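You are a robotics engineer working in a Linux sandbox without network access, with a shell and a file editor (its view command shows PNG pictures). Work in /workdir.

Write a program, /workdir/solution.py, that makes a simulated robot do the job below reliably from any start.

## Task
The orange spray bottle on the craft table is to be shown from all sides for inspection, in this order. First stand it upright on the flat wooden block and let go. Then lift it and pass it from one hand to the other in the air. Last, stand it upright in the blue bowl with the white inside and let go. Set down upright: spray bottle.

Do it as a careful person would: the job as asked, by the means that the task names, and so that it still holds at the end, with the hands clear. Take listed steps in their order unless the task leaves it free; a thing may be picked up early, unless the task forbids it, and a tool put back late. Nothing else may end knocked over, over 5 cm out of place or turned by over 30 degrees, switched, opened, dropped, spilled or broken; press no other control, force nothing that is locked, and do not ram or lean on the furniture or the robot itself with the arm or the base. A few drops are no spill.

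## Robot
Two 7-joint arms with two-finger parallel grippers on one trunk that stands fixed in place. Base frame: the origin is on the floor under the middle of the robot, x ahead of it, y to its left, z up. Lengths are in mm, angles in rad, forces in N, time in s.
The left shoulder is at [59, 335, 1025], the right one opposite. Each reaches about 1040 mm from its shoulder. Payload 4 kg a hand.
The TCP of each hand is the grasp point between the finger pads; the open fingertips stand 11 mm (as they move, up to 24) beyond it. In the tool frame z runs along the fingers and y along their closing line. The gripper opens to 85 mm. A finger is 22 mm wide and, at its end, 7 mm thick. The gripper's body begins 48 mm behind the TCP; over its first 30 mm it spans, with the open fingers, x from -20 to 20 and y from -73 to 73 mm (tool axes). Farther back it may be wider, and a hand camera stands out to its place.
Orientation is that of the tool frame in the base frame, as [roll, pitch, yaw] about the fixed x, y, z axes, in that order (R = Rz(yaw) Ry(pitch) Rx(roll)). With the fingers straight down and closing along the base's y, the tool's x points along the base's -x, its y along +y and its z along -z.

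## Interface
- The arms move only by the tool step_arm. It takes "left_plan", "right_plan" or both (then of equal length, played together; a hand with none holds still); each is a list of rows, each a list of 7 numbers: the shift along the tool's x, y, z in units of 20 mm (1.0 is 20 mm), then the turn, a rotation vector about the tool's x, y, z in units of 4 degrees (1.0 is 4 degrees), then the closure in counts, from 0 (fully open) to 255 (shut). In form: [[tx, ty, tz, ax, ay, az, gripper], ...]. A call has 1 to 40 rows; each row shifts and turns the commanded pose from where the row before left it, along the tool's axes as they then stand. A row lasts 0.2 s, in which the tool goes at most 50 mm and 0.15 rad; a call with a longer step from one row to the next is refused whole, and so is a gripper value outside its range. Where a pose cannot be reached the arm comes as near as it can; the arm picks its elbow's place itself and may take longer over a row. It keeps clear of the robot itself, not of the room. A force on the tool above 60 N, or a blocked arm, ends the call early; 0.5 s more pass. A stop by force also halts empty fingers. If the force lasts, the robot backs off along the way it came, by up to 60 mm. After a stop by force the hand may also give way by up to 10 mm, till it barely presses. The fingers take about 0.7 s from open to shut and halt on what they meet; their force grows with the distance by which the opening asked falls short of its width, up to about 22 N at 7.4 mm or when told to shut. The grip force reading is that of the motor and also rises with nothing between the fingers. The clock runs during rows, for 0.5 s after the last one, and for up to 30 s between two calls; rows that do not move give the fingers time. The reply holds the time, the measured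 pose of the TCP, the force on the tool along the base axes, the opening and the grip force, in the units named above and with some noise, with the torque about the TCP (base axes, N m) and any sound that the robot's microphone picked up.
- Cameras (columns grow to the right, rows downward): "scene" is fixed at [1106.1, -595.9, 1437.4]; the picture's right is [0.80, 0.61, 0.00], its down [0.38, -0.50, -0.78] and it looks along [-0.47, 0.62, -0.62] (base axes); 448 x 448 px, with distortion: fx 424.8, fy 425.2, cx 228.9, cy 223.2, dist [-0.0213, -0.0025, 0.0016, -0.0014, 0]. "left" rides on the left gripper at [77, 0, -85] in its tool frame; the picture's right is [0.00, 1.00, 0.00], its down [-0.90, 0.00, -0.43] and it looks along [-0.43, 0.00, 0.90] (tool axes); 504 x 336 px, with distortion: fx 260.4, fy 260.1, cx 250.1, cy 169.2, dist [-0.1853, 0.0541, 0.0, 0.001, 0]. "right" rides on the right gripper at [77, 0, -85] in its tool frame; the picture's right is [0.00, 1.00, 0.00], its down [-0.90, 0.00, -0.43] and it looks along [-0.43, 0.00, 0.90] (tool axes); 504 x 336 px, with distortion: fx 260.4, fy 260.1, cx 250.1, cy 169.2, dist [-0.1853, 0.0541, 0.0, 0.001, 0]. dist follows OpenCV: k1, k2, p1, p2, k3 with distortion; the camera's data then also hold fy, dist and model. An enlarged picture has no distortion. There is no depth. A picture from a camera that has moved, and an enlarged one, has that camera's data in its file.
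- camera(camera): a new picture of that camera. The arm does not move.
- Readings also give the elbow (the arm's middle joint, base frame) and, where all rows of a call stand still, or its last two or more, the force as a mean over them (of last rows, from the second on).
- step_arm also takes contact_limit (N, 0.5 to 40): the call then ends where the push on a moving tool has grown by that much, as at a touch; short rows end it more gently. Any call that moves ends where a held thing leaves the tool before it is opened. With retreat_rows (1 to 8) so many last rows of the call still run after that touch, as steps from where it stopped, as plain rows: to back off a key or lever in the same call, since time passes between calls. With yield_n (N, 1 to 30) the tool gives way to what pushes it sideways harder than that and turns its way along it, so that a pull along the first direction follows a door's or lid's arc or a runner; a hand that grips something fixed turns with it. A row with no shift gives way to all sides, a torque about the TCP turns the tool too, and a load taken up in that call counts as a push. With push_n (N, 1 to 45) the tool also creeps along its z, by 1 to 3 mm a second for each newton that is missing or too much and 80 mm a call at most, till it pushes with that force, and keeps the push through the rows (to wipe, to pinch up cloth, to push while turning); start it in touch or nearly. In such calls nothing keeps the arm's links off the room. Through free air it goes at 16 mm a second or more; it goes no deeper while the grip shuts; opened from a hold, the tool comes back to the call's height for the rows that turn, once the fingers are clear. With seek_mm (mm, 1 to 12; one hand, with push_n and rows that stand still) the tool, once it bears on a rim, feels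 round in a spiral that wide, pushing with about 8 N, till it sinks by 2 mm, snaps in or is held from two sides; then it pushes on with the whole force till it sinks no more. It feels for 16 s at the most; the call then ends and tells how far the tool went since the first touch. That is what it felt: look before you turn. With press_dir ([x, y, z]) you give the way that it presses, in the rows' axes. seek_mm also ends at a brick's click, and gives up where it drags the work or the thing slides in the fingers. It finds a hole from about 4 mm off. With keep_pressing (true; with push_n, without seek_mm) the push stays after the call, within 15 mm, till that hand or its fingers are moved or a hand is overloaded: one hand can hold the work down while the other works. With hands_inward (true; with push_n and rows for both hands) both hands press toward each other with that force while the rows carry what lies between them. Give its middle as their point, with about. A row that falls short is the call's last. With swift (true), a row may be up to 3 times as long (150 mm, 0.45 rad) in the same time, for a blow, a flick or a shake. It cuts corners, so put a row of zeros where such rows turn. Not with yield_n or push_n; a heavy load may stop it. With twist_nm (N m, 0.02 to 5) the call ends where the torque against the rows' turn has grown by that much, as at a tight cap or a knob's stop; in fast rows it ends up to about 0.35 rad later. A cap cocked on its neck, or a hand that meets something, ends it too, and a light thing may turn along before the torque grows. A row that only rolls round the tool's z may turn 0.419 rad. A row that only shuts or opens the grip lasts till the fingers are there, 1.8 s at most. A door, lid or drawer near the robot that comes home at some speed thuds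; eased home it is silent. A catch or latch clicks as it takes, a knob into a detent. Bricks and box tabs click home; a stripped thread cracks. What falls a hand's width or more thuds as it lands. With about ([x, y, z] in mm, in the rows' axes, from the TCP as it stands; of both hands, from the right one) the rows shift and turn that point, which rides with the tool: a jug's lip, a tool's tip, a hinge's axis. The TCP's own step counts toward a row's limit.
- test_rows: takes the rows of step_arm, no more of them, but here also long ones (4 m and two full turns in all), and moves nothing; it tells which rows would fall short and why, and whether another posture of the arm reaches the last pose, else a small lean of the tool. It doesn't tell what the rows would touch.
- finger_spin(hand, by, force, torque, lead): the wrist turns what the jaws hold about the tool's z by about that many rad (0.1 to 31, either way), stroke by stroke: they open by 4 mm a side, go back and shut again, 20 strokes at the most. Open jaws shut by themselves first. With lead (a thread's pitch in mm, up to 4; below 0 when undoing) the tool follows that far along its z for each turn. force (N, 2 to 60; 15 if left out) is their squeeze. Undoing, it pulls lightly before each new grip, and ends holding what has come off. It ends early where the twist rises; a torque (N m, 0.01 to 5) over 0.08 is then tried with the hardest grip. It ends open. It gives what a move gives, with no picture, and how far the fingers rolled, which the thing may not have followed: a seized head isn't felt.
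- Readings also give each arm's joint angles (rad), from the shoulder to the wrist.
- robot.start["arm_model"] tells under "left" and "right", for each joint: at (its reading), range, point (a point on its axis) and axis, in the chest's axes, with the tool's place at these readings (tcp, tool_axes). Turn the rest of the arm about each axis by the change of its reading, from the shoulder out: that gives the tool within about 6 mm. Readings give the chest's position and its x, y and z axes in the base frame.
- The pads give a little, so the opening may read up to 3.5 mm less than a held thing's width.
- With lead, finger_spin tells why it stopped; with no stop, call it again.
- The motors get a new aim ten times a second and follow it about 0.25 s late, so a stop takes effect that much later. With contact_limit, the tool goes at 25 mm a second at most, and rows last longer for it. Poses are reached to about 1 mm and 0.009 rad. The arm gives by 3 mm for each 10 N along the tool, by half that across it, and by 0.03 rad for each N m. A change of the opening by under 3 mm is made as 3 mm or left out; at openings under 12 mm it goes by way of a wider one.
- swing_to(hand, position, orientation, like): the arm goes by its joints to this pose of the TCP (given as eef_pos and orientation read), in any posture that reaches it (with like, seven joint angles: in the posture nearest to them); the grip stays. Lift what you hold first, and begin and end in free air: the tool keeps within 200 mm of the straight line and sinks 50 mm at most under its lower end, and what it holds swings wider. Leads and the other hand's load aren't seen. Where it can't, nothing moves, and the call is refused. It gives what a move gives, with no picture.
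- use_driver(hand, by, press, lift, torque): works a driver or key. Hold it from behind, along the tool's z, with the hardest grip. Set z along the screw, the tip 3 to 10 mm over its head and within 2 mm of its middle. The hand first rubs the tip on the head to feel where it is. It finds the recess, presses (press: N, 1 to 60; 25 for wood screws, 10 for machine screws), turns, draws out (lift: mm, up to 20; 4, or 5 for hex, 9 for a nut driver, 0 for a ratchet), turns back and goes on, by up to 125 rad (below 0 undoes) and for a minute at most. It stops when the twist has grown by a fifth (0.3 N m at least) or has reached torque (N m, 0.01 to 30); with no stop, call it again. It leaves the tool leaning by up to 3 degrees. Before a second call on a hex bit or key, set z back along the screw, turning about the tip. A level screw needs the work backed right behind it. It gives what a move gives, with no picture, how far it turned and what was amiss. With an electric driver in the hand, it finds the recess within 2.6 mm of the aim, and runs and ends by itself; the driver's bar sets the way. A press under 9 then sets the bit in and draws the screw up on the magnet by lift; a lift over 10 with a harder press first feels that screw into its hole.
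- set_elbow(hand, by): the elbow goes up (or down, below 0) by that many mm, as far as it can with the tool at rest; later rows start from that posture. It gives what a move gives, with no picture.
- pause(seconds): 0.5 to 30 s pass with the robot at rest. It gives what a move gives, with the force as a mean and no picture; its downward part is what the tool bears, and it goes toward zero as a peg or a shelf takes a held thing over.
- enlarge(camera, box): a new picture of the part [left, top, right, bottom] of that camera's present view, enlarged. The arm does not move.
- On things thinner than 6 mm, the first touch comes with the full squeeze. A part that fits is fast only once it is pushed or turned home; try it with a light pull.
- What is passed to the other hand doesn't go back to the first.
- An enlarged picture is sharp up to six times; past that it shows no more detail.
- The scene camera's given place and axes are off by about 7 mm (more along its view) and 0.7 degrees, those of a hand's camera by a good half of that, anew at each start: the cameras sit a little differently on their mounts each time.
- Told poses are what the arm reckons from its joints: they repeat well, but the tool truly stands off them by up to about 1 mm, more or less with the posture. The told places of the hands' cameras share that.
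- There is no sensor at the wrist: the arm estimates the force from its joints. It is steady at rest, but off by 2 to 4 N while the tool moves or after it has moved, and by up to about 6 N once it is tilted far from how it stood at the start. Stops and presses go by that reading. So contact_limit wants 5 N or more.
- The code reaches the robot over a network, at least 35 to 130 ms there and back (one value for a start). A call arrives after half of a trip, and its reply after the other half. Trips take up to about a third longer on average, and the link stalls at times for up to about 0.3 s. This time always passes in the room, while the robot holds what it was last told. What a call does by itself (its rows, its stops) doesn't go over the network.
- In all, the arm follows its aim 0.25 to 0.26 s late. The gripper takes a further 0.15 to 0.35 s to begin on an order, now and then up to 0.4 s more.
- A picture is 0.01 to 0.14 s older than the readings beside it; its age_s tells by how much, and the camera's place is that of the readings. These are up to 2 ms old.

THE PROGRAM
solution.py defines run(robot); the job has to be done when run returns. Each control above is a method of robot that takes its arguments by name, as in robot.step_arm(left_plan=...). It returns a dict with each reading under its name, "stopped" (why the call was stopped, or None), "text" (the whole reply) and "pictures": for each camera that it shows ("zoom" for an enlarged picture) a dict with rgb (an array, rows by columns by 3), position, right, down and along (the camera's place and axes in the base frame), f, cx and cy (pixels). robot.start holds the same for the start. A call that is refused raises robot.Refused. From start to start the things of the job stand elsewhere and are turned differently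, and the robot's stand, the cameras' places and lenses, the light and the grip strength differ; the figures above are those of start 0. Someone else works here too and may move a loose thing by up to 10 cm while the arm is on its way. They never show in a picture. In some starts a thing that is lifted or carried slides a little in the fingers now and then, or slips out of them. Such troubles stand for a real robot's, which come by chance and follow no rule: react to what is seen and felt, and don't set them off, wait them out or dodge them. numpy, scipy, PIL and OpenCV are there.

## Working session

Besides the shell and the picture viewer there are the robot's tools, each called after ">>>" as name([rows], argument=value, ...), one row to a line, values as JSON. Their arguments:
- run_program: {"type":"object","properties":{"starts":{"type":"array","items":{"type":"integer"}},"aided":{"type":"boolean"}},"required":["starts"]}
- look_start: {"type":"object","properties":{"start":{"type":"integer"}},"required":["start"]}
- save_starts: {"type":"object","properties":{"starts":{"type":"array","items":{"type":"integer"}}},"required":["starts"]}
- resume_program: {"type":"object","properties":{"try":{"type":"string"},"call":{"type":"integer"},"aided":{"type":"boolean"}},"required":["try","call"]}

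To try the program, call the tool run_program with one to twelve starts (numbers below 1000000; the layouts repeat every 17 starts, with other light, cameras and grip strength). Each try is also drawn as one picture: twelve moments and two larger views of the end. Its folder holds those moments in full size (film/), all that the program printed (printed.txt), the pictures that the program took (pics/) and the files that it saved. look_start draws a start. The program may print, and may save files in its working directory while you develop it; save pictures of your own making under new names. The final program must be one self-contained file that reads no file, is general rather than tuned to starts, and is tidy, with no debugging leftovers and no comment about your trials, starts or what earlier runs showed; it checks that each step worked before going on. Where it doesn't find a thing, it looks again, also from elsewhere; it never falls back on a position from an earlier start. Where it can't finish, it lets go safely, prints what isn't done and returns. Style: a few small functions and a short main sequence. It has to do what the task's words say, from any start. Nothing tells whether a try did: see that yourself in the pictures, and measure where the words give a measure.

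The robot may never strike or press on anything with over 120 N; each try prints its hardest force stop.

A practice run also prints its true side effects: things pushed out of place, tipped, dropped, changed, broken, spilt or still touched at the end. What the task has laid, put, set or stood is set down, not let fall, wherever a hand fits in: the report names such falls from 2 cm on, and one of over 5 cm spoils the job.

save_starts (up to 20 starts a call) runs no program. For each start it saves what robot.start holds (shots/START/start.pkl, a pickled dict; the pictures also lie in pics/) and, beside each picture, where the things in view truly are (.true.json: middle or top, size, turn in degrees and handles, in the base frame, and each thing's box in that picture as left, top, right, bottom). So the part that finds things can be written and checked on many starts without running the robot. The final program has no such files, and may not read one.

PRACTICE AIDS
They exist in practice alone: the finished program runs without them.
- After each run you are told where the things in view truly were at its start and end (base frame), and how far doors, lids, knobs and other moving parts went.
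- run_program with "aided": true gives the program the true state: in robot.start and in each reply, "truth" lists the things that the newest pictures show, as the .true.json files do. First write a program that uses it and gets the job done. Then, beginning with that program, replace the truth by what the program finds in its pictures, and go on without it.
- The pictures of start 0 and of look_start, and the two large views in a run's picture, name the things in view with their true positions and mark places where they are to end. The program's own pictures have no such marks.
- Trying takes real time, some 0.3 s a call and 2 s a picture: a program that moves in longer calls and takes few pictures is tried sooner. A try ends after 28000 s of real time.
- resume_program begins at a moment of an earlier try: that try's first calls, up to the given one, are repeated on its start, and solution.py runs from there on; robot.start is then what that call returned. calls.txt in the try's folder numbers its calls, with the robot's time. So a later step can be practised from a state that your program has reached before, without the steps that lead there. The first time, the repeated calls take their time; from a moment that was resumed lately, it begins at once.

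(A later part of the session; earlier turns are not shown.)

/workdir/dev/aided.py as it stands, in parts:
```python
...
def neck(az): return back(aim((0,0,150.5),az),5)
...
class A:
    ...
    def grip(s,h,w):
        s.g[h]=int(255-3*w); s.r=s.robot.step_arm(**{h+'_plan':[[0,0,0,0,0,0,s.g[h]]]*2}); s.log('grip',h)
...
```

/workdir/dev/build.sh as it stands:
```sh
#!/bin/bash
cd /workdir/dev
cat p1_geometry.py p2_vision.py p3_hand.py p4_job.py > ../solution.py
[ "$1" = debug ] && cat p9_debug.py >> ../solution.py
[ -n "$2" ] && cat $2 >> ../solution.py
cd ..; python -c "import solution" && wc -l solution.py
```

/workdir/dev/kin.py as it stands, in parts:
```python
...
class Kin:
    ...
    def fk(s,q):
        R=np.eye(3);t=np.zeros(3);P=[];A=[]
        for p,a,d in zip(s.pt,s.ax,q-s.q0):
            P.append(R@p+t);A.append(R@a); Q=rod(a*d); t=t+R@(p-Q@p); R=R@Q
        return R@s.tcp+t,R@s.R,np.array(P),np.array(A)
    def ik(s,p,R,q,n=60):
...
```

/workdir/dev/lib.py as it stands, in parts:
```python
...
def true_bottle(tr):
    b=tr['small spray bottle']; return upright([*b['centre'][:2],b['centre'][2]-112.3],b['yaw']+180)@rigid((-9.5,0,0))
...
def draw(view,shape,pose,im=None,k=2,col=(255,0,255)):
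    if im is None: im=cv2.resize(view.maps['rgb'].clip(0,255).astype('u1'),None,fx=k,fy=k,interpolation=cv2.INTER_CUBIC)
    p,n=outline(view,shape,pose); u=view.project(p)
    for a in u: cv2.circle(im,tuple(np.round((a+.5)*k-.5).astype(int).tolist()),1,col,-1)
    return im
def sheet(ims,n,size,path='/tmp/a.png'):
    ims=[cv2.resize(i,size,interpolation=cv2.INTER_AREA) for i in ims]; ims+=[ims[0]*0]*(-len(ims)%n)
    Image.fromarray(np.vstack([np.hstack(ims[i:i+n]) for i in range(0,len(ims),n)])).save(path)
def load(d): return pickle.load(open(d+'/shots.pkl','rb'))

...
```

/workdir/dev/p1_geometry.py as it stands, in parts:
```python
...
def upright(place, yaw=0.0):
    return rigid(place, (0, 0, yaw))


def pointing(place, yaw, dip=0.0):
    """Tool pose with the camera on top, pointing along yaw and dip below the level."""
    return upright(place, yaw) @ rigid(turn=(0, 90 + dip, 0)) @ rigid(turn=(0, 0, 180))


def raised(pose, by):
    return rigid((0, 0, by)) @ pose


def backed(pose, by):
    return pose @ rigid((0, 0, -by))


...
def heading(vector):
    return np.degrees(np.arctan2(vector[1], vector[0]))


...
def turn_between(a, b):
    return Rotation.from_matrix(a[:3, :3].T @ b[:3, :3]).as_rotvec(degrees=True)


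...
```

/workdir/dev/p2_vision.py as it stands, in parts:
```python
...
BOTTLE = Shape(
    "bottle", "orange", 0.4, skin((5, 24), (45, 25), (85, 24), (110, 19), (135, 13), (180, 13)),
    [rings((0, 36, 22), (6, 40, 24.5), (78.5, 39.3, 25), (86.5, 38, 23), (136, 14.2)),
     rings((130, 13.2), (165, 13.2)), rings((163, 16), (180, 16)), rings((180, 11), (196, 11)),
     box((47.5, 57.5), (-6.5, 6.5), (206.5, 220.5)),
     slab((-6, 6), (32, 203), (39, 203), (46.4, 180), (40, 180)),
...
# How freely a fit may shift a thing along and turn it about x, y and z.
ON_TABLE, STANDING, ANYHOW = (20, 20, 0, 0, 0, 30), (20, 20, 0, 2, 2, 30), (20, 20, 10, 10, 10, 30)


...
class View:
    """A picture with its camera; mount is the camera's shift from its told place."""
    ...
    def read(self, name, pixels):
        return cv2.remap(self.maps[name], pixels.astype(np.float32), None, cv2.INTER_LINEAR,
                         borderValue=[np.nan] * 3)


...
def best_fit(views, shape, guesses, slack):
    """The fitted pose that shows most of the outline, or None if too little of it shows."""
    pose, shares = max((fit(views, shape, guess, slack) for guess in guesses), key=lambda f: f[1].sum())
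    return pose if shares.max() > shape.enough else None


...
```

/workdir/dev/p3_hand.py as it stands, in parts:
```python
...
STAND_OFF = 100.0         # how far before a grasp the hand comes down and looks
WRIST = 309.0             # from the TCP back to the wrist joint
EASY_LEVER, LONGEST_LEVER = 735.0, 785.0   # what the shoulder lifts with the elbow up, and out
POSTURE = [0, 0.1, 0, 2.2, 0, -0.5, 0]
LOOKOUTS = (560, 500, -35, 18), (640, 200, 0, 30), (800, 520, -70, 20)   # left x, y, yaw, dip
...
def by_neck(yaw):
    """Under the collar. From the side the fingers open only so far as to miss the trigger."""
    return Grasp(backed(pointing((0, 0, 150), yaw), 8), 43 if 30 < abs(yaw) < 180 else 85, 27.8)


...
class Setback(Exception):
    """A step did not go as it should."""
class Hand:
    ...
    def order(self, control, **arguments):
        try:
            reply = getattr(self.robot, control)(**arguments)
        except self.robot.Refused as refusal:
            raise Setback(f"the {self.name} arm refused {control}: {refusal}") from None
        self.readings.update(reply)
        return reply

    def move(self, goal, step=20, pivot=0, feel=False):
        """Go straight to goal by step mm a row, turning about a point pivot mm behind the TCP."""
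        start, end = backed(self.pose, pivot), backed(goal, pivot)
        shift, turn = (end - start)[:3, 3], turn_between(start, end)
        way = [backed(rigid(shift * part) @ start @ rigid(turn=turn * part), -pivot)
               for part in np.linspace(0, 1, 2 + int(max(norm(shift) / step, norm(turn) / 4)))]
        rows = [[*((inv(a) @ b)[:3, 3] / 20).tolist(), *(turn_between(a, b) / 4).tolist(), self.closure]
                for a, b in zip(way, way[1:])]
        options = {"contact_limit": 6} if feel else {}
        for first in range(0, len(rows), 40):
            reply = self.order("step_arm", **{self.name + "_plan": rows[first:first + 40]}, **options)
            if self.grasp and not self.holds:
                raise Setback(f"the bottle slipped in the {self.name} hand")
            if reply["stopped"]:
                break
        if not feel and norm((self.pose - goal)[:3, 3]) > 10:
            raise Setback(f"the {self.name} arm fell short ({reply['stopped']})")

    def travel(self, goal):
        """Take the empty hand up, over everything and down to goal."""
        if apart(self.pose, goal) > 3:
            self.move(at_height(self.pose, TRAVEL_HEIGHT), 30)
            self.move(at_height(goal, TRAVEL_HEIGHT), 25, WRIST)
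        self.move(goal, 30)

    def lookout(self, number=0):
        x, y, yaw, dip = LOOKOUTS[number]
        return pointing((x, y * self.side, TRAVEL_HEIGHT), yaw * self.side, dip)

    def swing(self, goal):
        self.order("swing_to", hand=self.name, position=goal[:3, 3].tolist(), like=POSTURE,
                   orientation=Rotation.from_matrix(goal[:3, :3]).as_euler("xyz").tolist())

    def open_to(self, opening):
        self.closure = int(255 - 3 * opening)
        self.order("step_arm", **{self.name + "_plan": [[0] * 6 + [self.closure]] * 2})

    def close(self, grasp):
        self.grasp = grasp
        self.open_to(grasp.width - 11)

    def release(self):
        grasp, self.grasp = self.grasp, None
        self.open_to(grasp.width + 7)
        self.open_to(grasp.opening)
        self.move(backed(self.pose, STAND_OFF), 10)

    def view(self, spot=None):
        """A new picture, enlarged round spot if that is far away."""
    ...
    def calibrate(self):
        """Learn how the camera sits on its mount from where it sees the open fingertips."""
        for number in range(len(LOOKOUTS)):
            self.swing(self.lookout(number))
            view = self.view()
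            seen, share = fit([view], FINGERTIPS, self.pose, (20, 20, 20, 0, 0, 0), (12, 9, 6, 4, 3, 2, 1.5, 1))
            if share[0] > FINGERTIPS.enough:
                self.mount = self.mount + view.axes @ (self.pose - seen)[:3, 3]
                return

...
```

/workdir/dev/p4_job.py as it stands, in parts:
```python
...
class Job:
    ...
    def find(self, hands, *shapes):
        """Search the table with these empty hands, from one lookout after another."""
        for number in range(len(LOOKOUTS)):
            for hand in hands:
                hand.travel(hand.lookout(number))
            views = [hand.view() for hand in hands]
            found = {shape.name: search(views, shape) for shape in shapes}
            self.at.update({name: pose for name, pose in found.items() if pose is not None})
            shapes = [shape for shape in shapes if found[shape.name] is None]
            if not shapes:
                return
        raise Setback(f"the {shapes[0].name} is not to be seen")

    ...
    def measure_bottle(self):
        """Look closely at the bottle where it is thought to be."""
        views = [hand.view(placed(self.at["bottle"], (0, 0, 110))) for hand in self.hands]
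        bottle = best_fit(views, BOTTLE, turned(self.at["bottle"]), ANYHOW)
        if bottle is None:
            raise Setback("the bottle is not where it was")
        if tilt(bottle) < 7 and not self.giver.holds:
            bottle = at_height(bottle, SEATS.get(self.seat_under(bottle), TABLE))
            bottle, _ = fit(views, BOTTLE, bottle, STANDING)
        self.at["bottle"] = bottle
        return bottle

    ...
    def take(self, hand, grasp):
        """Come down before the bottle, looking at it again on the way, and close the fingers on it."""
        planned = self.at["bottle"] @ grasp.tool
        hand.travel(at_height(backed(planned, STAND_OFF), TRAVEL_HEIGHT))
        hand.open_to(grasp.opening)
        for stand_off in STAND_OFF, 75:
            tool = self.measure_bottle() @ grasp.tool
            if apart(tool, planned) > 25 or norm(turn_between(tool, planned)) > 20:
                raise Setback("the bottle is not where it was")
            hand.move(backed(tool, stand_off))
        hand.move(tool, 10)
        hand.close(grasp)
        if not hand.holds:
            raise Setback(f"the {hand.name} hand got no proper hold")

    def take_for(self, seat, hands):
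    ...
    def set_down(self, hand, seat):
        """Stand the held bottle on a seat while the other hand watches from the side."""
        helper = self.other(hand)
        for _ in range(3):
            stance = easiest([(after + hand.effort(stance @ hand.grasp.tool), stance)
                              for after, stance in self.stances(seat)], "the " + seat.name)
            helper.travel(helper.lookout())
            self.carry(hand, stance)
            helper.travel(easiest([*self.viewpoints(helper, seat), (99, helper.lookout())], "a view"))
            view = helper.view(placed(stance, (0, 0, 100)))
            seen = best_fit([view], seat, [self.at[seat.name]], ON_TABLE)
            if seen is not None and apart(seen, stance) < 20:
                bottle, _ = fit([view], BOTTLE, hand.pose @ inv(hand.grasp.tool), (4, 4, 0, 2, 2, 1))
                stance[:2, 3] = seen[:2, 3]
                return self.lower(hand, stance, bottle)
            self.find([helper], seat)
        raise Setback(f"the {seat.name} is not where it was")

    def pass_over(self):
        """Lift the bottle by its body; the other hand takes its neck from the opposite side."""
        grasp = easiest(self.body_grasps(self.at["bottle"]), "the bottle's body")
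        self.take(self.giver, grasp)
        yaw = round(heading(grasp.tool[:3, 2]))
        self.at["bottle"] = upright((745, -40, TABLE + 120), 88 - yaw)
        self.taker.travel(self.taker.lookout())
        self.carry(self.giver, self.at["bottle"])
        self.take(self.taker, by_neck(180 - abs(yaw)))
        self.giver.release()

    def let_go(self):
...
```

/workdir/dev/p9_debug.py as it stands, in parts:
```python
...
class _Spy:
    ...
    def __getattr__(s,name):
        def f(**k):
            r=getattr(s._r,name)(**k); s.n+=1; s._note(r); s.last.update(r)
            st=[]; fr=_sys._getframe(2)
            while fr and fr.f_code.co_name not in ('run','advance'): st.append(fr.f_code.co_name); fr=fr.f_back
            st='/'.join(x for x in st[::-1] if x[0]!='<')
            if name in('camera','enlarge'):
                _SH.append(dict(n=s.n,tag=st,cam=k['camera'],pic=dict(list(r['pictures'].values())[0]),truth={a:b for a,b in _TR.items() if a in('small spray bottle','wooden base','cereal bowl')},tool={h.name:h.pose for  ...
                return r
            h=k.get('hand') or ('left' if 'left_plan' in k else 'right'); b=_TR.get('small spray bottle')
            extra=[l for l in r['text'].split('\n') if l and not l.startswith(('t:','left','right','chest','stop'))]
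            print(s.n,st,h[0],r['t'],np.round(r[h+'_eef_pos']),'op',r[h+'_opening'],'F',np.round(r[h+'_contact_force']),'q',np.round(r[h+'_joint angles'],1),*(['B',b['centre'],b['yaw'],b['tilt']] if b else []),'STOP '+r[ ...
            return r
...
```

View /workdir/runs/011_start0/film.png

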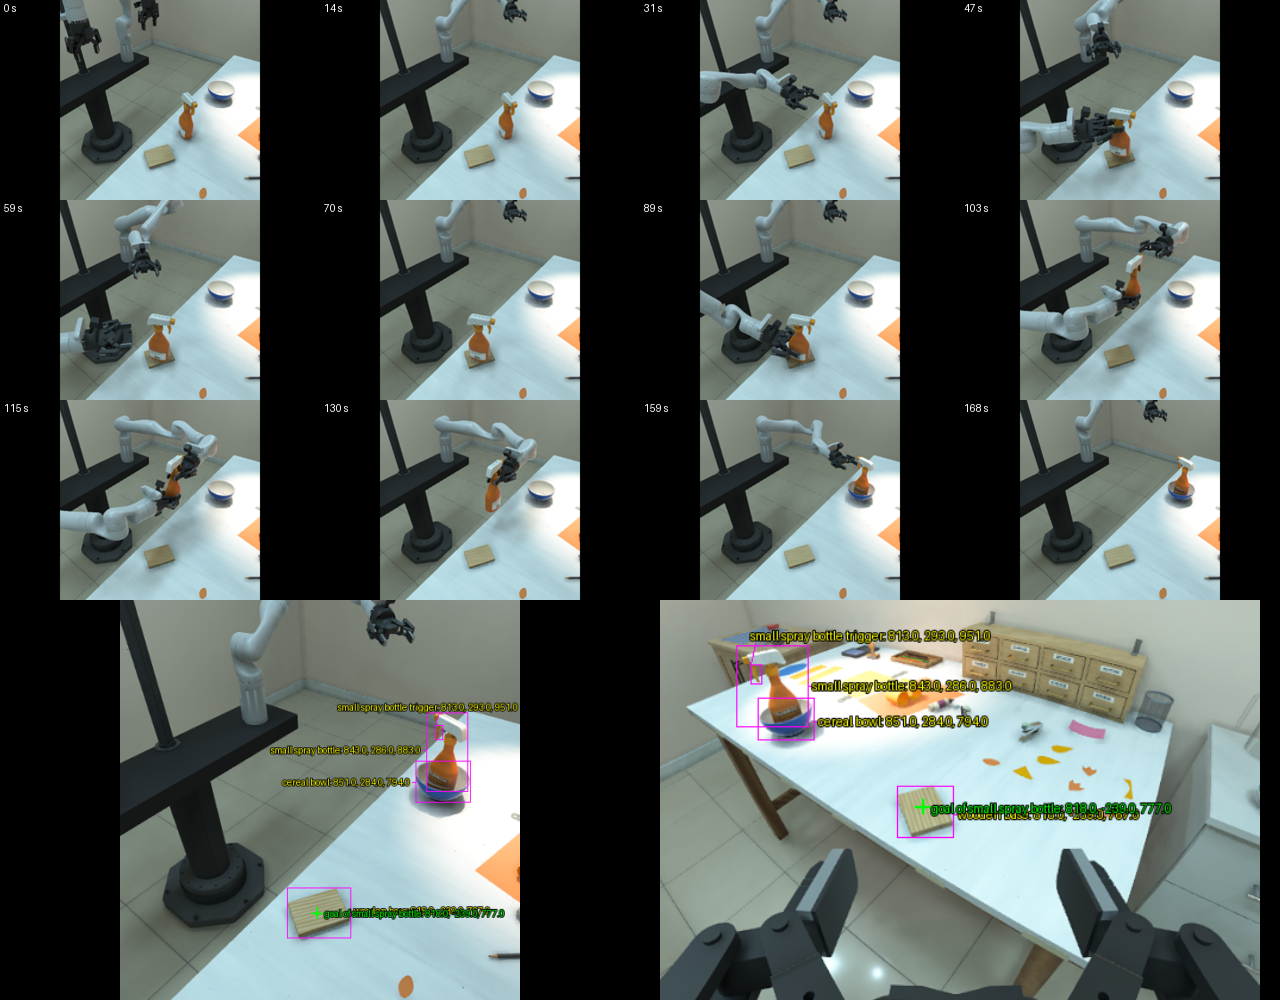

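```bash
cd /workdir; grep -v '#' runs/011_start16/printed.txt | head -12 | sed 's/  */ /g;s/ B .*//'; grep 'travel/' runs/011_start0/printed.txt | head -8 | sed 's/  */ /g;s/ B .*//'; cat > /tmp/s.py <<'E'
import sys; sys.path.insert(0,'dev')
from kin import *
exec(open('/workdir/dev/lib.py').read())
st=pickle.load(open('shots/0/start.pkl','rb'))
for h,s in (('left',1),('right',-1)):
    k=Kin(st,h); x,X,P,A=k.fk(np.zeros(7)); print(h,x.round(),X.round(2).tolist(),P.round().tolist(),A.round(2).tolist(),k.lim.tolist(),sep='\n')
    for xx,y,yaw,dip in (560, 500, -35, 18), (640, 200, 0, 30), (800, 520, -70, 20):
        T=pointing((xx,y*s,1090),yaw*s,dip)
        w=backed(T,309)[:3,3]-[59,335*s,1025]
        print(w,k.ik(T[:3,3],T[:3,:3],[-np.radians(heading(w)),.1,0,2.2,-s*1.2,-1,s*1.2]),k.ik(T[:3,3],T[:3,:3],[-np.radians(heading(w)),.1,0,2.2,s*1.2,-1,-s*1.2]))
E
python /tmp/s.py; grep -h swing runs/007_start1/printed.txt
```

```text
1 calibrate/swing r 4.7 [ 560. -500. 1090.] op 85.3 F [ 0. 0. -1.] q [ 1.4 -1.1 1.5 1.9 0. 0.5 1.2]
3 calibrate/swing l 11.4 [ 560. 500. 1090.] op 85.3 F [ 1. 2. -1.] q [ 1.4 -1.1 1.5 1.9 0. 0.5 1.2]
5 survey/find/travel/move r 12.5 [ 560. -500. 1090.] op 85.3 F [ 2. 0. -2.] q [ 1.4 -1.1 1.5 1.9 0. 0.5 1.2]
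6 survey/find/travel/move l 13.3 [ 560. 500. 1090.] op 85.3 F [ 1. 2. -1.] q [ 1.4 -1.1 1.5 1.9 0. 0.5 1.2]
11 take_for/take/travel/move r 17.9 [ 560. -500. 1090.] op 85.3 F [ 2. 0. -2.] q [ 1.4 -1.1 1.5 1.9 0. 0.5 1.2]
12 take_for/take/travel/move r 24.1 [ 730. -77. 1090.] op 85.3 F [ 2. -1. -0.] q [ 3.1 -1.3 1.7 1.8 -0.4 -1.8 1.4]
 !!SETBACK the right arm fell short (None)
the right arm fell short (None)
13 survey/find/travel/move r 24.9 [ 730. -78. 1090.] op 85.3 F [ 2. -1. -1.] q [ 3.1 -1.3 1.7 1.8 -0.4 -1.8 1.4]
14 survey/find/travel/move r 30.9 [ 560. -501. 1092.] op 85.3 F [ 4. -1. -0.] q [ 1.4 -0.8 1.9 1.9 -0.8 0.7 1.9]
15 survey/find/travel/move r 31.7 [ 560. -500. 1090.] op 85.3 F [ 2. -1. 1.] q [ 1.4 -0.8 1.9 1.9 -0.8 0.7 1.9]
16 survey/find/travel/move l 32.5 [ 560. 500. 1090.] op 85.3 F [ 1. 1. -1.] q [ 1.4 -1.1 1.5 1.9 0. 0.5 1.2]
5 survey/find/travel/move r 14.4 [ 560. -500. 1090.] op 85.1 F [0. 0. 0.] q [ 1.4 -1.1 1.5 1.9 0.1 0.5 1.2]
6 survey/find/travel/move l 15.1 [ 561. 500. 1090.] op 85.1 F [0. 1. 1.] q [ 1.4 -1.1 1.5 1.9 0.1 0.5 1.2]
11 take_for/take/travel/move r 19.3 [ 560. -500. 1090.] op 85.1 F [1. 0. 0.] q [ 1.4 -1.1 1.5 1.9 0.1 0.5 1.2]
12 take_for/take/travel/move r 25.0 [ 731. -68. 1088.] op 85.1 F [ 1. -1. -0.] q [ 3.1 -1.1 2. 1.9 -0.4 -1.6 1.1]
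13 take_for/take/travel/move r 25.7 [ 731. -69. 1090.] op 85.1 F [ 0. -0. -2.] q [ 3.1 -1.1 2. 1.9 -0.4 -1.6 1.1]
23 set_down/travel/move l 35.9 [ 560. 500. 1090.] op 85.1 F [-2. -0. 1.] q [ 1.4 -1.1 1.5 1.9 0.1 0.5 1.2]
26 set_down/travel/move l 42.0 [ 561. 500. 1090.] op 85.1 F [-2. -0. 1.] q [ 1.4 -1.1 1.5 1.9 0.1 0.5 1.2]
27 set_down/travel/move l 47.2 [ 626. -71. 1091.] op 85.1 F [-0. 4. -1.] q [ 2.9 -0.9 1.9 2. -0.3 -0.9 1.1]
left
[  60.  329. 2069.]
[[-1.0, -0.0, 0.0], [0.0, -1.0, 0.0], [0.0, 0.0, 1.0]]
[[60.0, 330.0, 896.0], [60.0, 335.0, 1025.0], [60.0, 342.0, 1235.0], [60.0, 335.0, 1445.0], [60.0, 329.0, 1654.0], [60.0, 329.0, 1760.0], [60.0, 329.0, 1927.0]]
[[0.0, 0.0, -1.0], [0.0, 1.0, 0.0], [-0.0, 0.0, 1.0], [0.0, 1.0, -0.0], [0.0, 0.0, 1.0], [0.0, 1.0, -0.0], [0.0, 0.0, 1.0]]
[[-3.05433, 3.05433], [-2.19911, 2.19911], [-3.05433, 3.05433], [0.03491, 2.53073], [-3.05433, 3.05433], [-2.04204, 2.04204], [-3.05433, 3.05433]]
[260.27 333.56 160.49] (array([ 1.4 , -1.12,  1.55,  1.86,  0.01,  0.54,  1.24]), True) (array([-0.89,  0.48,  0.04,  1.83,  1.77, -1.35, -0.86]), True)
[ 313.4 -135.   219.5] (array([ 0.36,  0.21, -0.03,  2.01, -1.31, -0.36,  1.09]), True) (array([ 1.  ,  0.24,  0.74,  2.03,  2.02,  0.17, -2.3 ]), True)
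[641.69 457.85 170.68] (array([ 2.68, -1.42,  1.8 ,  0.06,  0.12,  2.01,  1.53]), False) (array([-0.73,  1.68,  0.29,  0.06,  1.44, -1.81, -2.2 ]), False)
right
[  60. -328. 2069.]
[[-1.0, -0.0, 0.0], [0.0, -1.0, -0.0], [0.0, -0.0, 1.0]]
[[60.0, -330.0, 896.0], [60.0, -335.0, 1025.0], [60.0, -342.0, 1235.0], [60.0, -335.0, 1445.0], [60.0, -329.0, 1654.0], [60.0, -329.0, 1760.0], [60.0, -329.0, 1927.0]]
[[0.0, 0.0, 1.0], [0.0, 1.0, 0.0], [-0.0, -0.0, -1.0], [0.0, 1.0, -0.0], [-0.0, -0.0, -1.0], [0.0, 1.0, 0.0], [-0.0, 0.0, -1.0]]
[[-3.05433, 3.05433], [-2.19911, 2.19911], [-3.05433, 3.05433], [0.03491, 2.53073], [-3.05433, 3.05433], [-2.04204, 2.04204], [-3.05433, 3.05433]]
[ 260.27 -333.56  160.49] (array([-0.18,  0.74,  1.18,  1.86,  1.45, -1.99, -0.84]), True) (array([ 1.47, -1.43,  1.23,  1.86,  0.77,  0.7 ,  0.56]), True)
[313.4 135.  219.5] (array([ 1.23,  0.31,  1.07,  2.04, -0.28, -0.07, -0.06]), True) (array([ 0.02,  0.24, -0.44,  2.  , -1.33, -0.46,  1.16]), True)
[ 641.69 -457.85  170.68] (array([-0.84,  1.54,  0.84,  0.06,  0.95, -1.66, -1.97]), False) (array([-0.78,  1.63,  0.49,  0.06,  1.27, -1.74, -2.09]), False)
swing 5.9 [-0.614, -0.047, -0.822, 2.175, -0.756, -0.063, 0.691]
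swing 13.6 [-0.449, -0.065, -0.574, 2.197, -0.55, -0.058, 0.49]
```

```bash
cd /workdir; python - <<'E'
s=open('dev/p3_hand.py').read()
s=s.replace("POSTURE = [0, 0.1, 0, 2.2, 0, -0.5, 0]","POSTURE = [-0.89, 0.48, 0, 1.83, 1.77, -1.35, -0.86]   # elbow up, at the first lookout")
s=s.replace("(800, 520, -70, 20)","(700, 480, -60, 20)")
s=s.replace('''        shift, turn = (end - start)[:3, 3], turn_between(start, end)
''','''        shift, turn = (end - start)[:3, 3], turn_between(start, end)
        if max(norm(shift), norm(turn)) < step / 15:
            return
''')
s=s.replace('''    def swing(self, goal):
        self.order("swing_to"''','''    def park(self, number=0):
        self.travel(self.lookout(number))
        if number == 0 and norm(np.subtract(self.readings[self.name + "_joint angles"], POSTURE)) > 0.4:
            self.raise_elbow()

    def raise_elbow(self):
        goal = self.lookout()
        self.order("swing_to"''')
s=s.replace('''        for number in range(len(LOOKOUTS)):
            self.swing(self.lookout(number))
''','''        self.raise_elbow()
        for number in range(len(LOOKOUTS)):
            self.park(number)
''')
open('dev/p3_hand.py','w').write(s)
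s=open('dev/p4_job.py').read()
s=s.replace("hand.travel(hand.lookout(number))","hand.park(number)").replace("helper.travel(helper.lookout())\n","helper.park()\n").replace("        self.taker.travel(self.taker.lookout())\n","")
open('dev/p4_job.py','w').write(s)
s=open('dev/p9_debug.py').read()
s=s.replace("'q',np.round","'el',np.round(r[h+'_elbow']),'q',np.round")
open('dev/p9_debug.py','w').write(s)
E
dev/build.sh debug; cat > /tmp/s.py <<'E'
exec(open('/workdir/dev/lib.py').read())
ims=[]
for s in load('runs/011_start0'):
    if s['n'] in (65,66,68,69,29,84):
        v=View(s['pic'],s['mount']); ims.append(draw(v,BOTTLE,true_bottle(s['truth'])))
sheet(ims,3,(504,336))
E
python /tmp/s.py
```

```text
716 solution.py
```

View /tmp/a.png

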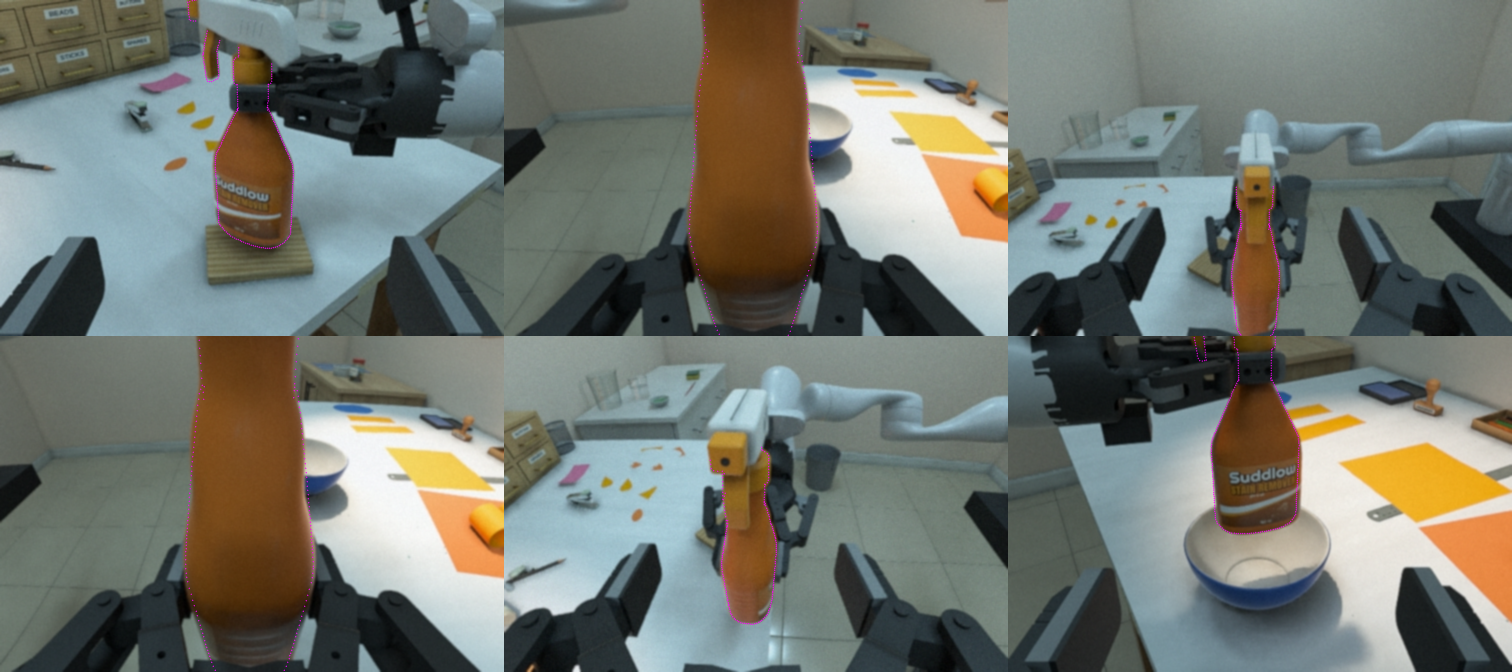

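```bash
cd /workdir; python - <<'E'
s=open('dev/p2_vision.py').read()
s=s.replace("ON_TABLE, STANDING, ANYHOW = (20, 20, 0, 0, 0, 30), (20, 20, 0, 2, 2, 30), (20, 20, 10, 10, 10, 30)",
"ON_TABLE, STANDING, ANYHOW = (20, 20, 0, 0, 0, 30), (20, 20, 0, 2, 2, 30), (20, 20, 10, 10, 10, 30)\nHELD_BY_BODY, HELD_BY_NECK = (6, 6, 8, 3, 3, 1), (4, 4, 0, 2, 2, 1)")
open('dev/p2_vision.py','w').write(s)
s=open('dev/p4_job.py').read()
s=s.replace(" and not self.giver.holds:",":")
s=s.replace('''        hand.move(tool, 10)
        hand.close(grasp)
        if not hand.holds:
            raise Setback(f"the {hand.name} hand got no proper hold")
''','''        if not hand.grip(tool, grasp):
            raise Setback(f"the {hand.name} hand got no proper hold")
''')
s=s.replace('''        self.take(self.taker, by_neck(180 - abs(yaw)))
        self.giver.release()
''','''        for _ in range(3):
            if self.take_over(by_neck(180 - abs(yaw))):
                return self.giver.release()
            self.taker.release()
        raise Setback("the other hand got no proper hold")

    def take_over(self, grasp):
        """See from two sides how the bottle sits in the giving hand, and close on its neck."""
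        bottle, views = self.at["bottle"], []
        for swung, stand_off in (40, 200), (0, STAND_OFF):
            self.taker.move(backed(bottle @ upright(0, swung) @ grasp.tool, stand_off), 25, WRIST)
            views.append(self.taker.view())
        bottle = best_fit(views, BOTTLE, [raised(bottle, -slid) for slid in (0, 15, 30)], HELD_BY_BODY)
        if bottle is None or not self.giver.holds:
            raise Setback("the bottle slipped in the giving hand")
        self.taker.open_to(grasp.opening)
        self.taker.move(backed(bottle @ grasp.tool, 75))
        return self.taker.grip(bottle @ grasp.tool, grasp)
''')
open('dev/p4_job.py','w').write(s)
s=open('dev/p3_hand.py').read()
s=s.replace('''    def close(self, grasp):
        self.grasp = grasp
        self.open_to(grasp.width - 11)
''','''    def grip(self, tool, grasp):
        self.move(tool, 10)
        self.grasp = grasp
        self.open_to(grasp.width - 11)
        return self.holds
''')
open('dev/p3_hand.py','w').write(s)
E
dev/build.sh debug; cat > dev/sum.sh <<'E'
#!/bin/bash
# brief of a run
for d in $(ls -d /workdir/runs/$1_* | sort -V); do echo "$(basename $d): $(grep -hE '!!|END|Not done|Error' $d/printed.txt | sed 's/  */ /g' | cut -c1-110 | uniq -c | sed 's/^ *1 //;s/^ *//' | tr '\n' ';')"; done
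E
chmod +x dev/sum.sh
```

```text
733 solution.py
```

>>> run_program(starts=[1,2,3,8,11,13,14,16], aided=true)

```text
start 1: the program ran to its end; ended at 175 s after 87 calls; force stops 0; side effects: none; picture: runs/012_start1/film.png
truly, at the start (base frame, mm): small spray bottle middle [769.0, 133.0, 872.0], turned 69.0 degrees; wooden base middle [907.0, -108.0, 767.0], turned 131.0 degrees; cereal bowl middle [803.0, 299.0, 794.0], turned 91.0 degrees
truly, at the end (base frame, mm): small spray bottle middle [812.0, 299.0, 883.0], turned 172.0 degrees; wooden base middle [907.0, -108.0, 767.0], turned 131.0 degrees; cereal bowl middle [803.0, 299.0, 794.0], turned 91.0 degrees; small spray bottle trigger middle [842.0, 297.0, 951.0], turned to -0.0 degrees (shut 0.0, open 20.0)
truly, parts that move: small spray bottle trigger turns from 0 (shut) to 20 (open) degrees: -0 at the start, -0 to -0 on the way, -0 at the end; stapler top turns from -9 (shut) to -140 (open) degrees: -8.8 at the start, -8.8 to -8.8 on the way, -8.8 at the end; staple magazine turns from -7 (shut) to 2 (open) degrees: -6.6 at the start, -6.6 to -6.6 on the way, -6.6 at the end

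start 2: the program ran to its end; ended at 117 s after 64 calls; force stops 0; side effects: none; picture: runs/012_start2/film.png
truly, at the start (base frame, mm): small spray bottle middle [749.0, 2.0, 872.0], turned -39.0 degrees; wooden base middle [913.0, 35.0, 767.0], turned -33.0 degrees; cereal bowl middle [771.0, 325.0, 794.0], turned -142.0 degrees
truly, at the end (base frame, mm): small spray bottle middle [906.0, 30.0, 886.0], turned 26.0 degrees; wooden base middle [913.0, 35.0, 767.0], turned -33.0 degrees; cereal bowl middle [771.0, 325.0, 794.0], turned -142.0 degrees
truly, parts that move: small spray bottle trigger turns from 0 (shut) to 20 (open) degrees: -0 at the start, -0 to -0 on the way, -0 at the end; stapler top turns from -9 (shut) to -140 (open) degrees: -8.8 at the start, -8.8 to -8.8 on the way, -8.8 at the end; staple magazine turns from -7 (shut) to 2 (open) degrees: -6.6 at the start, -6.6 to -6.6 on the way, -6.6 at the end

start 3: the program ran to its end; ended at 97 s after 61 calls; force stops 0; side effects: none; picture: runs/012_start3/film.png
truly, at the start (base frame, mm): small spray bottle middle [756.0, -135.0, 872.0], turned -154.0 degrees; wooden base middle [756.0, -275.0, 767.0], turned 43.0 degrees; cereal bowl middle [829.0, 120.0, 794.0], turned -10.0 degrees; small spray bottle trigger middle [783.0, -122.0, 940.0], turned to -0.0 degrees (shut 0.0, open 20.0)
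truly, at the end (base frame, mm): small spray bottle middle [765.0, -274.0, 886.0], turned -158.0 degrees; wooden base middle [756.0, -275.0, 767.0], turned 43.0 degrees; cereal bowl middle [829.0, 120.0, 794.0], turned -10.0 degrees; small spray bottle trigger middle [794.0, -262.0, 954.0], turned to -0.0 degrees (shut 0.0, open 20.0)
truly, parts that move: small spray bottle trigger turns from 0 (shut) to 20 (open) degrees: -0 at the start, -0 to -0 on the way, -0 at the end; stapler top turns from -9 (shut) to -140 (open) degrees: -8.8 at the start, -8.8 to -8.8 on the way, -8.8 at the end; staple magazine turns from -7 (shut) to 2 (open) degrees: -6.6 at the start, -6.6 to -6.6 on the way, -6.6 at the end

start 8: the program ran to its end; ended at 166 s after 84 calls; force stops 0; side effects: none; picture: runs/012_start8/film.png
truly, at the start (base frame, mm): small spray bottle middle [882.0, 35.0, 872.0], turned 180.0 degrees; wooden base middle [744.0, -233.0, 767.0], turned -9.0 degrees; cereal bowl middle [841.0, 268.0, 794.0], turned -99.0 degrees
truly, at the end (base frame, mm): small spray bottle middle [831.0, 272.0, 883.0], turned -19.0 degrees; wooden base middle [744.0, -233.0, 767.0], turned -9.0 degrees; cereal bowl middle [841.0, 268.0, 794.0], turned -99.0 degrees; small spray bottle trigger middle [800.0, 284.0, 950.0], turned to -0.0 degrees (shut 0.0, open 20.0)
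truly, parts that move: small spray bottle trigger turns from 0 (shut) to 20 (open) degrees: -0 at the start, -0 to -0 on the way, -0 at the end; stapler top turns from -9 (shut) to -140 (open) degrees: -8.8 at the start, -8.8 to -8.8 on the way, -8.8 at the end; staple magazine turns from -7 (shut) to 2 (open) degrees: -6.6 at the start, -6.6 to -6.6 on the way, -6.6 at the end

start 11: the program ran to its end; ended at 178 s after 85 calls; force stops 0; side effects: none; picture: runs/012_start11/film.png
truly, at the start (base frame, mm): small spray bottle middle [920.0, 3.0, 872.0], turned -92.0 degrees; wooden base middle [887.0, -142.0, 767.0], turned -43.0 degrees; cereal bowl middle [749.0, 84.0, 794.0], turned -79.0 degrees
truly, at the end (base frame, mm): small spray bottle middle [739.0, 86.0, 883.0], turned -35.0 degrees; wooden base middle [887.0, -142.0, 767.0], turned -43.0 degrees; cereal bowl middle [749.0, 84.0, 794.0], turned -79.0 degrees; small spray bottle trigger middle [712.0, 102.0, 950.0], turned to -0.0 degrees (shut 0.0, open 20.0)
truly, parts that move: small spray bottle trigger turns from 0 (shut) to 20 (open) degrees: -0 at the start, -0 to -0 on the way, -0 at the end; stapler top turns from -9 (shut) to -140 (open) degrees: -8.8 at the start, -8.8 to -8.8 on the way, -8.8 at the end; staple magazine turns from -7 (shut) to 2 (open) degrees: -6.6 at the start, -6.6 to -6.6 on the way, -6.6 at the end

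start 13: the program ran to its end; ended at 97 s after 61 calls; force stops 0; side effects: none; picture: runs/012_start13/film.png
truly, at the start (base frame, mm): small spray bottle middle [758.0, -181.0, 872.0], turned -111.0 degrees; wooden base middle [722.0, -318.0, 767.0], turned -88.0 degrees; cereal bowl middle [869.0, 248.0, 794.0], turned -7.0 degrees; small spray bottle trigger middle [769.0, -153.0, 940.0], turned to -0.0 degrees (shut 0.0, open 20.0)
truly, at the end (base frame, mm): small spray bottle middle [729.0, -314.0, 886.0], turned -131.0 degrees; wooden base middle [722.0, -318.0, 767.0], turned -88.0 degrees; cereal bowl middle [869.0, 248.0, 794.0], turned -7.0 degrees; small spray bottle trigger middle [749.0, -291.0, 954.0], turned to -0.0 degrees (shut 0.0, open 20.0)
truly, parts that move: small spray bottle trigger turns from 0 (shut) to 20 (open) degrees: -0 at the start, -0 to -0 on the way, -0 at the end; stapler top turns from -9 (shut) to -140 (open) degrees: -8.8 at the start, -8.8 to -8.8 on the way, -8.8 at the end; staple magazine turns from -7 (shut) to 2 (open) degrees: -6.6 at the start, -6.6 to -6.6 on the way, -6.6 at the end

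start 14: the program ran to its end; ended at 52 s after 20 calls; force stops 0; side effects: spray is still touched; picture: runs/012_start14/film.png
truly, at the start (base frame, mm): small spray bottle middle [888.0, -94.0, 872.0], turned -31.0 degrees; wooden base middle [723.0, -267.0, 767.0], turned 97.0 degrees; cereal bowl middle [755.0, 72.0, 794.0], turned 38.0 degrees
truly, at the end (base frame, mm): small spray bottle middle [884.0, -95.0, 877.0], turned -31.0 degrees; wooden base middle [723.0, -267.0, 767.0], turned 97.0 degrees; cereal bowl middle [755.0, 72.0, 794.0], turned 38.0 degrees; small spray bottle trigger middle [860.0, -79.0, 945.0], turned to -0.0 degrees (shut 0.0, open 20.0); paper beak middle [985.0, -215.0, 761.0], its own corners [[974.0, -201.0, 761.0], [981.0, -232.0, 761.0], [996.0, -229.0, 761.0], [989.0, -198.0, 761.0]], 100% lying open; paper tail middle [990.0, -300.0, 761.0], its own corners [[982.0, -271.0, 761.0], [977.0, -319.0, 762.0], [984.0, -322.0, 762.0], [1018.0, -288.0, 761.0]], 100% lying open; pencil middle [1129.0, -37.0, 764.0], turned 128.0 degrees; googly eye middle [1146.0, -40.0, 762.0], turned -90.0 degrees; stapler top middle [1130.0, -238.0, 795.0], turned to -8.8 degrees (shut -9.0, open -140.0); googly eye middle [1156.0, -31.0, 762.0], turned -90.0 degrees; glue bottle middle [1136.0, 51.0, 772.0], turned -107.0 degrees; eraser middle [1168.0, -26.0, 767.0], turned -116.0 degrees; staple magazine middle [1144.0, -240.0, 775.0], turned to -6.6 degrees (shut -7.0, open 2.0); paper wing middle [1070.0, -325.0, 761.0], its own corners [[1049.0, -310.0, 761.0], [1078.0, -352.0, 762.0], [1081.0, -351.0, 762.0], [1077.0, -300.0, 761.0]], 100% lying open; stapler middle [1139.0, -239.0, 769.0], turned 172.0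 degrees; clear cap middle [1162.0, 6.0, 766.0], turned -110.0 degrees
truly, parts that move: small spray bottle trigger turns from 0 (shut) to 20 (open) degrees: -0 at the start, -0 to -0 on the way, -0 at the end; stapler top turns from -9 (shut) to -140 (open) degrees: -8.8 at the start, -8.8 to -8.8 on the way, -8.8 at the end; staple magazine turns from -7 (shut) to 2 (open) degrees: -6.6 at the start, -6.6 to -6.6 on the way, -6.6 at the end

start 16: the program ran to its end; ended at 353 s after 163 calls; force stops 0; side effects: spray tipped; spray on the floor; spray was dropped, not set down; picture: runs/012_start16/film.png
truly, at the start (base frame, mm): small spray bottle middle [855.0, 0.0, 872.0], turned 132.0 degrees; wooden base middle [885.0, -215.0, 767.0], turned -156.0 degrees; cereal bowl middle [822.0, 295.0, 794.0], turned 116.0 degrees
truly, at the end (base frame, mm): wooden base middle [885.0, -215.0, 767.0], turned -156.0 degrees; cereal bowl middle [791.0, 309.0, 794.0], turned 118.0 degrees
truly, parts that move: small spray bottle trigger turns from 0 (shut) to 20 (open) degrees: -0 at the start, -0 to 0.1 on the way, -0 at the end; stapler top turns from -9 (shut) to -140 (open) degrees: -8.8 at the start, -8.8 to -8.8 on the way, -8.8 at the end; staple magazine turns from -7 (shut) to 2 (open) degrees: -6.6 at the start, -6.6 to -6.6 on the way, -6.6 at the end
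```

```bash
cd /workdir; dev/sum.sh 012
```

```text
012_start1: END done 3 real 169 cpu 14;
012_start2: 7  !!SETBACK the bottle is out of reach;Not done: standing the bottle on the block, passing it to the other hand, standing it in the bowl;END done 0 real 149 cpu 29;
012_start3: 7  !!SETBACK the bottle is out of reach;Not done: standing the bottle on the block, passing it to the other hand, standing it in the bowl;END done 0 real 129 cpu 29;
012_start8: END done 3 real 161 cpu 14;
012_start11: END done 3 real 171 cpu 14;
012_start13: 7  !!SETBACK the bottle is out of reach;Not done: standing the bottle on the block, passing it to the other hand, standing it in the bowl;END done 0 real 138 cpu 30;
012_start14: !!SETBACK the right arm fell short (stopped in row 4 (right hand): the arm was blocked; the commanded pose is;Not done: standing the bottle on the block, passing it to the other hand, standing it in the bowl;END done 0 real 50 cpu 5;
012_start16: !!MOVED cereal bowl [822.0, 295.0, 794.0] [811.0, 296.0, 795.0];!!MOVED cereal bowl [810.0, 296.0, 794.0] [791.0, 309.0, 794.0];5  !!SETBACK the bottle is out of reach;Not done: standing it in the bowl;END done 2 real 345 cpu 36;
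```

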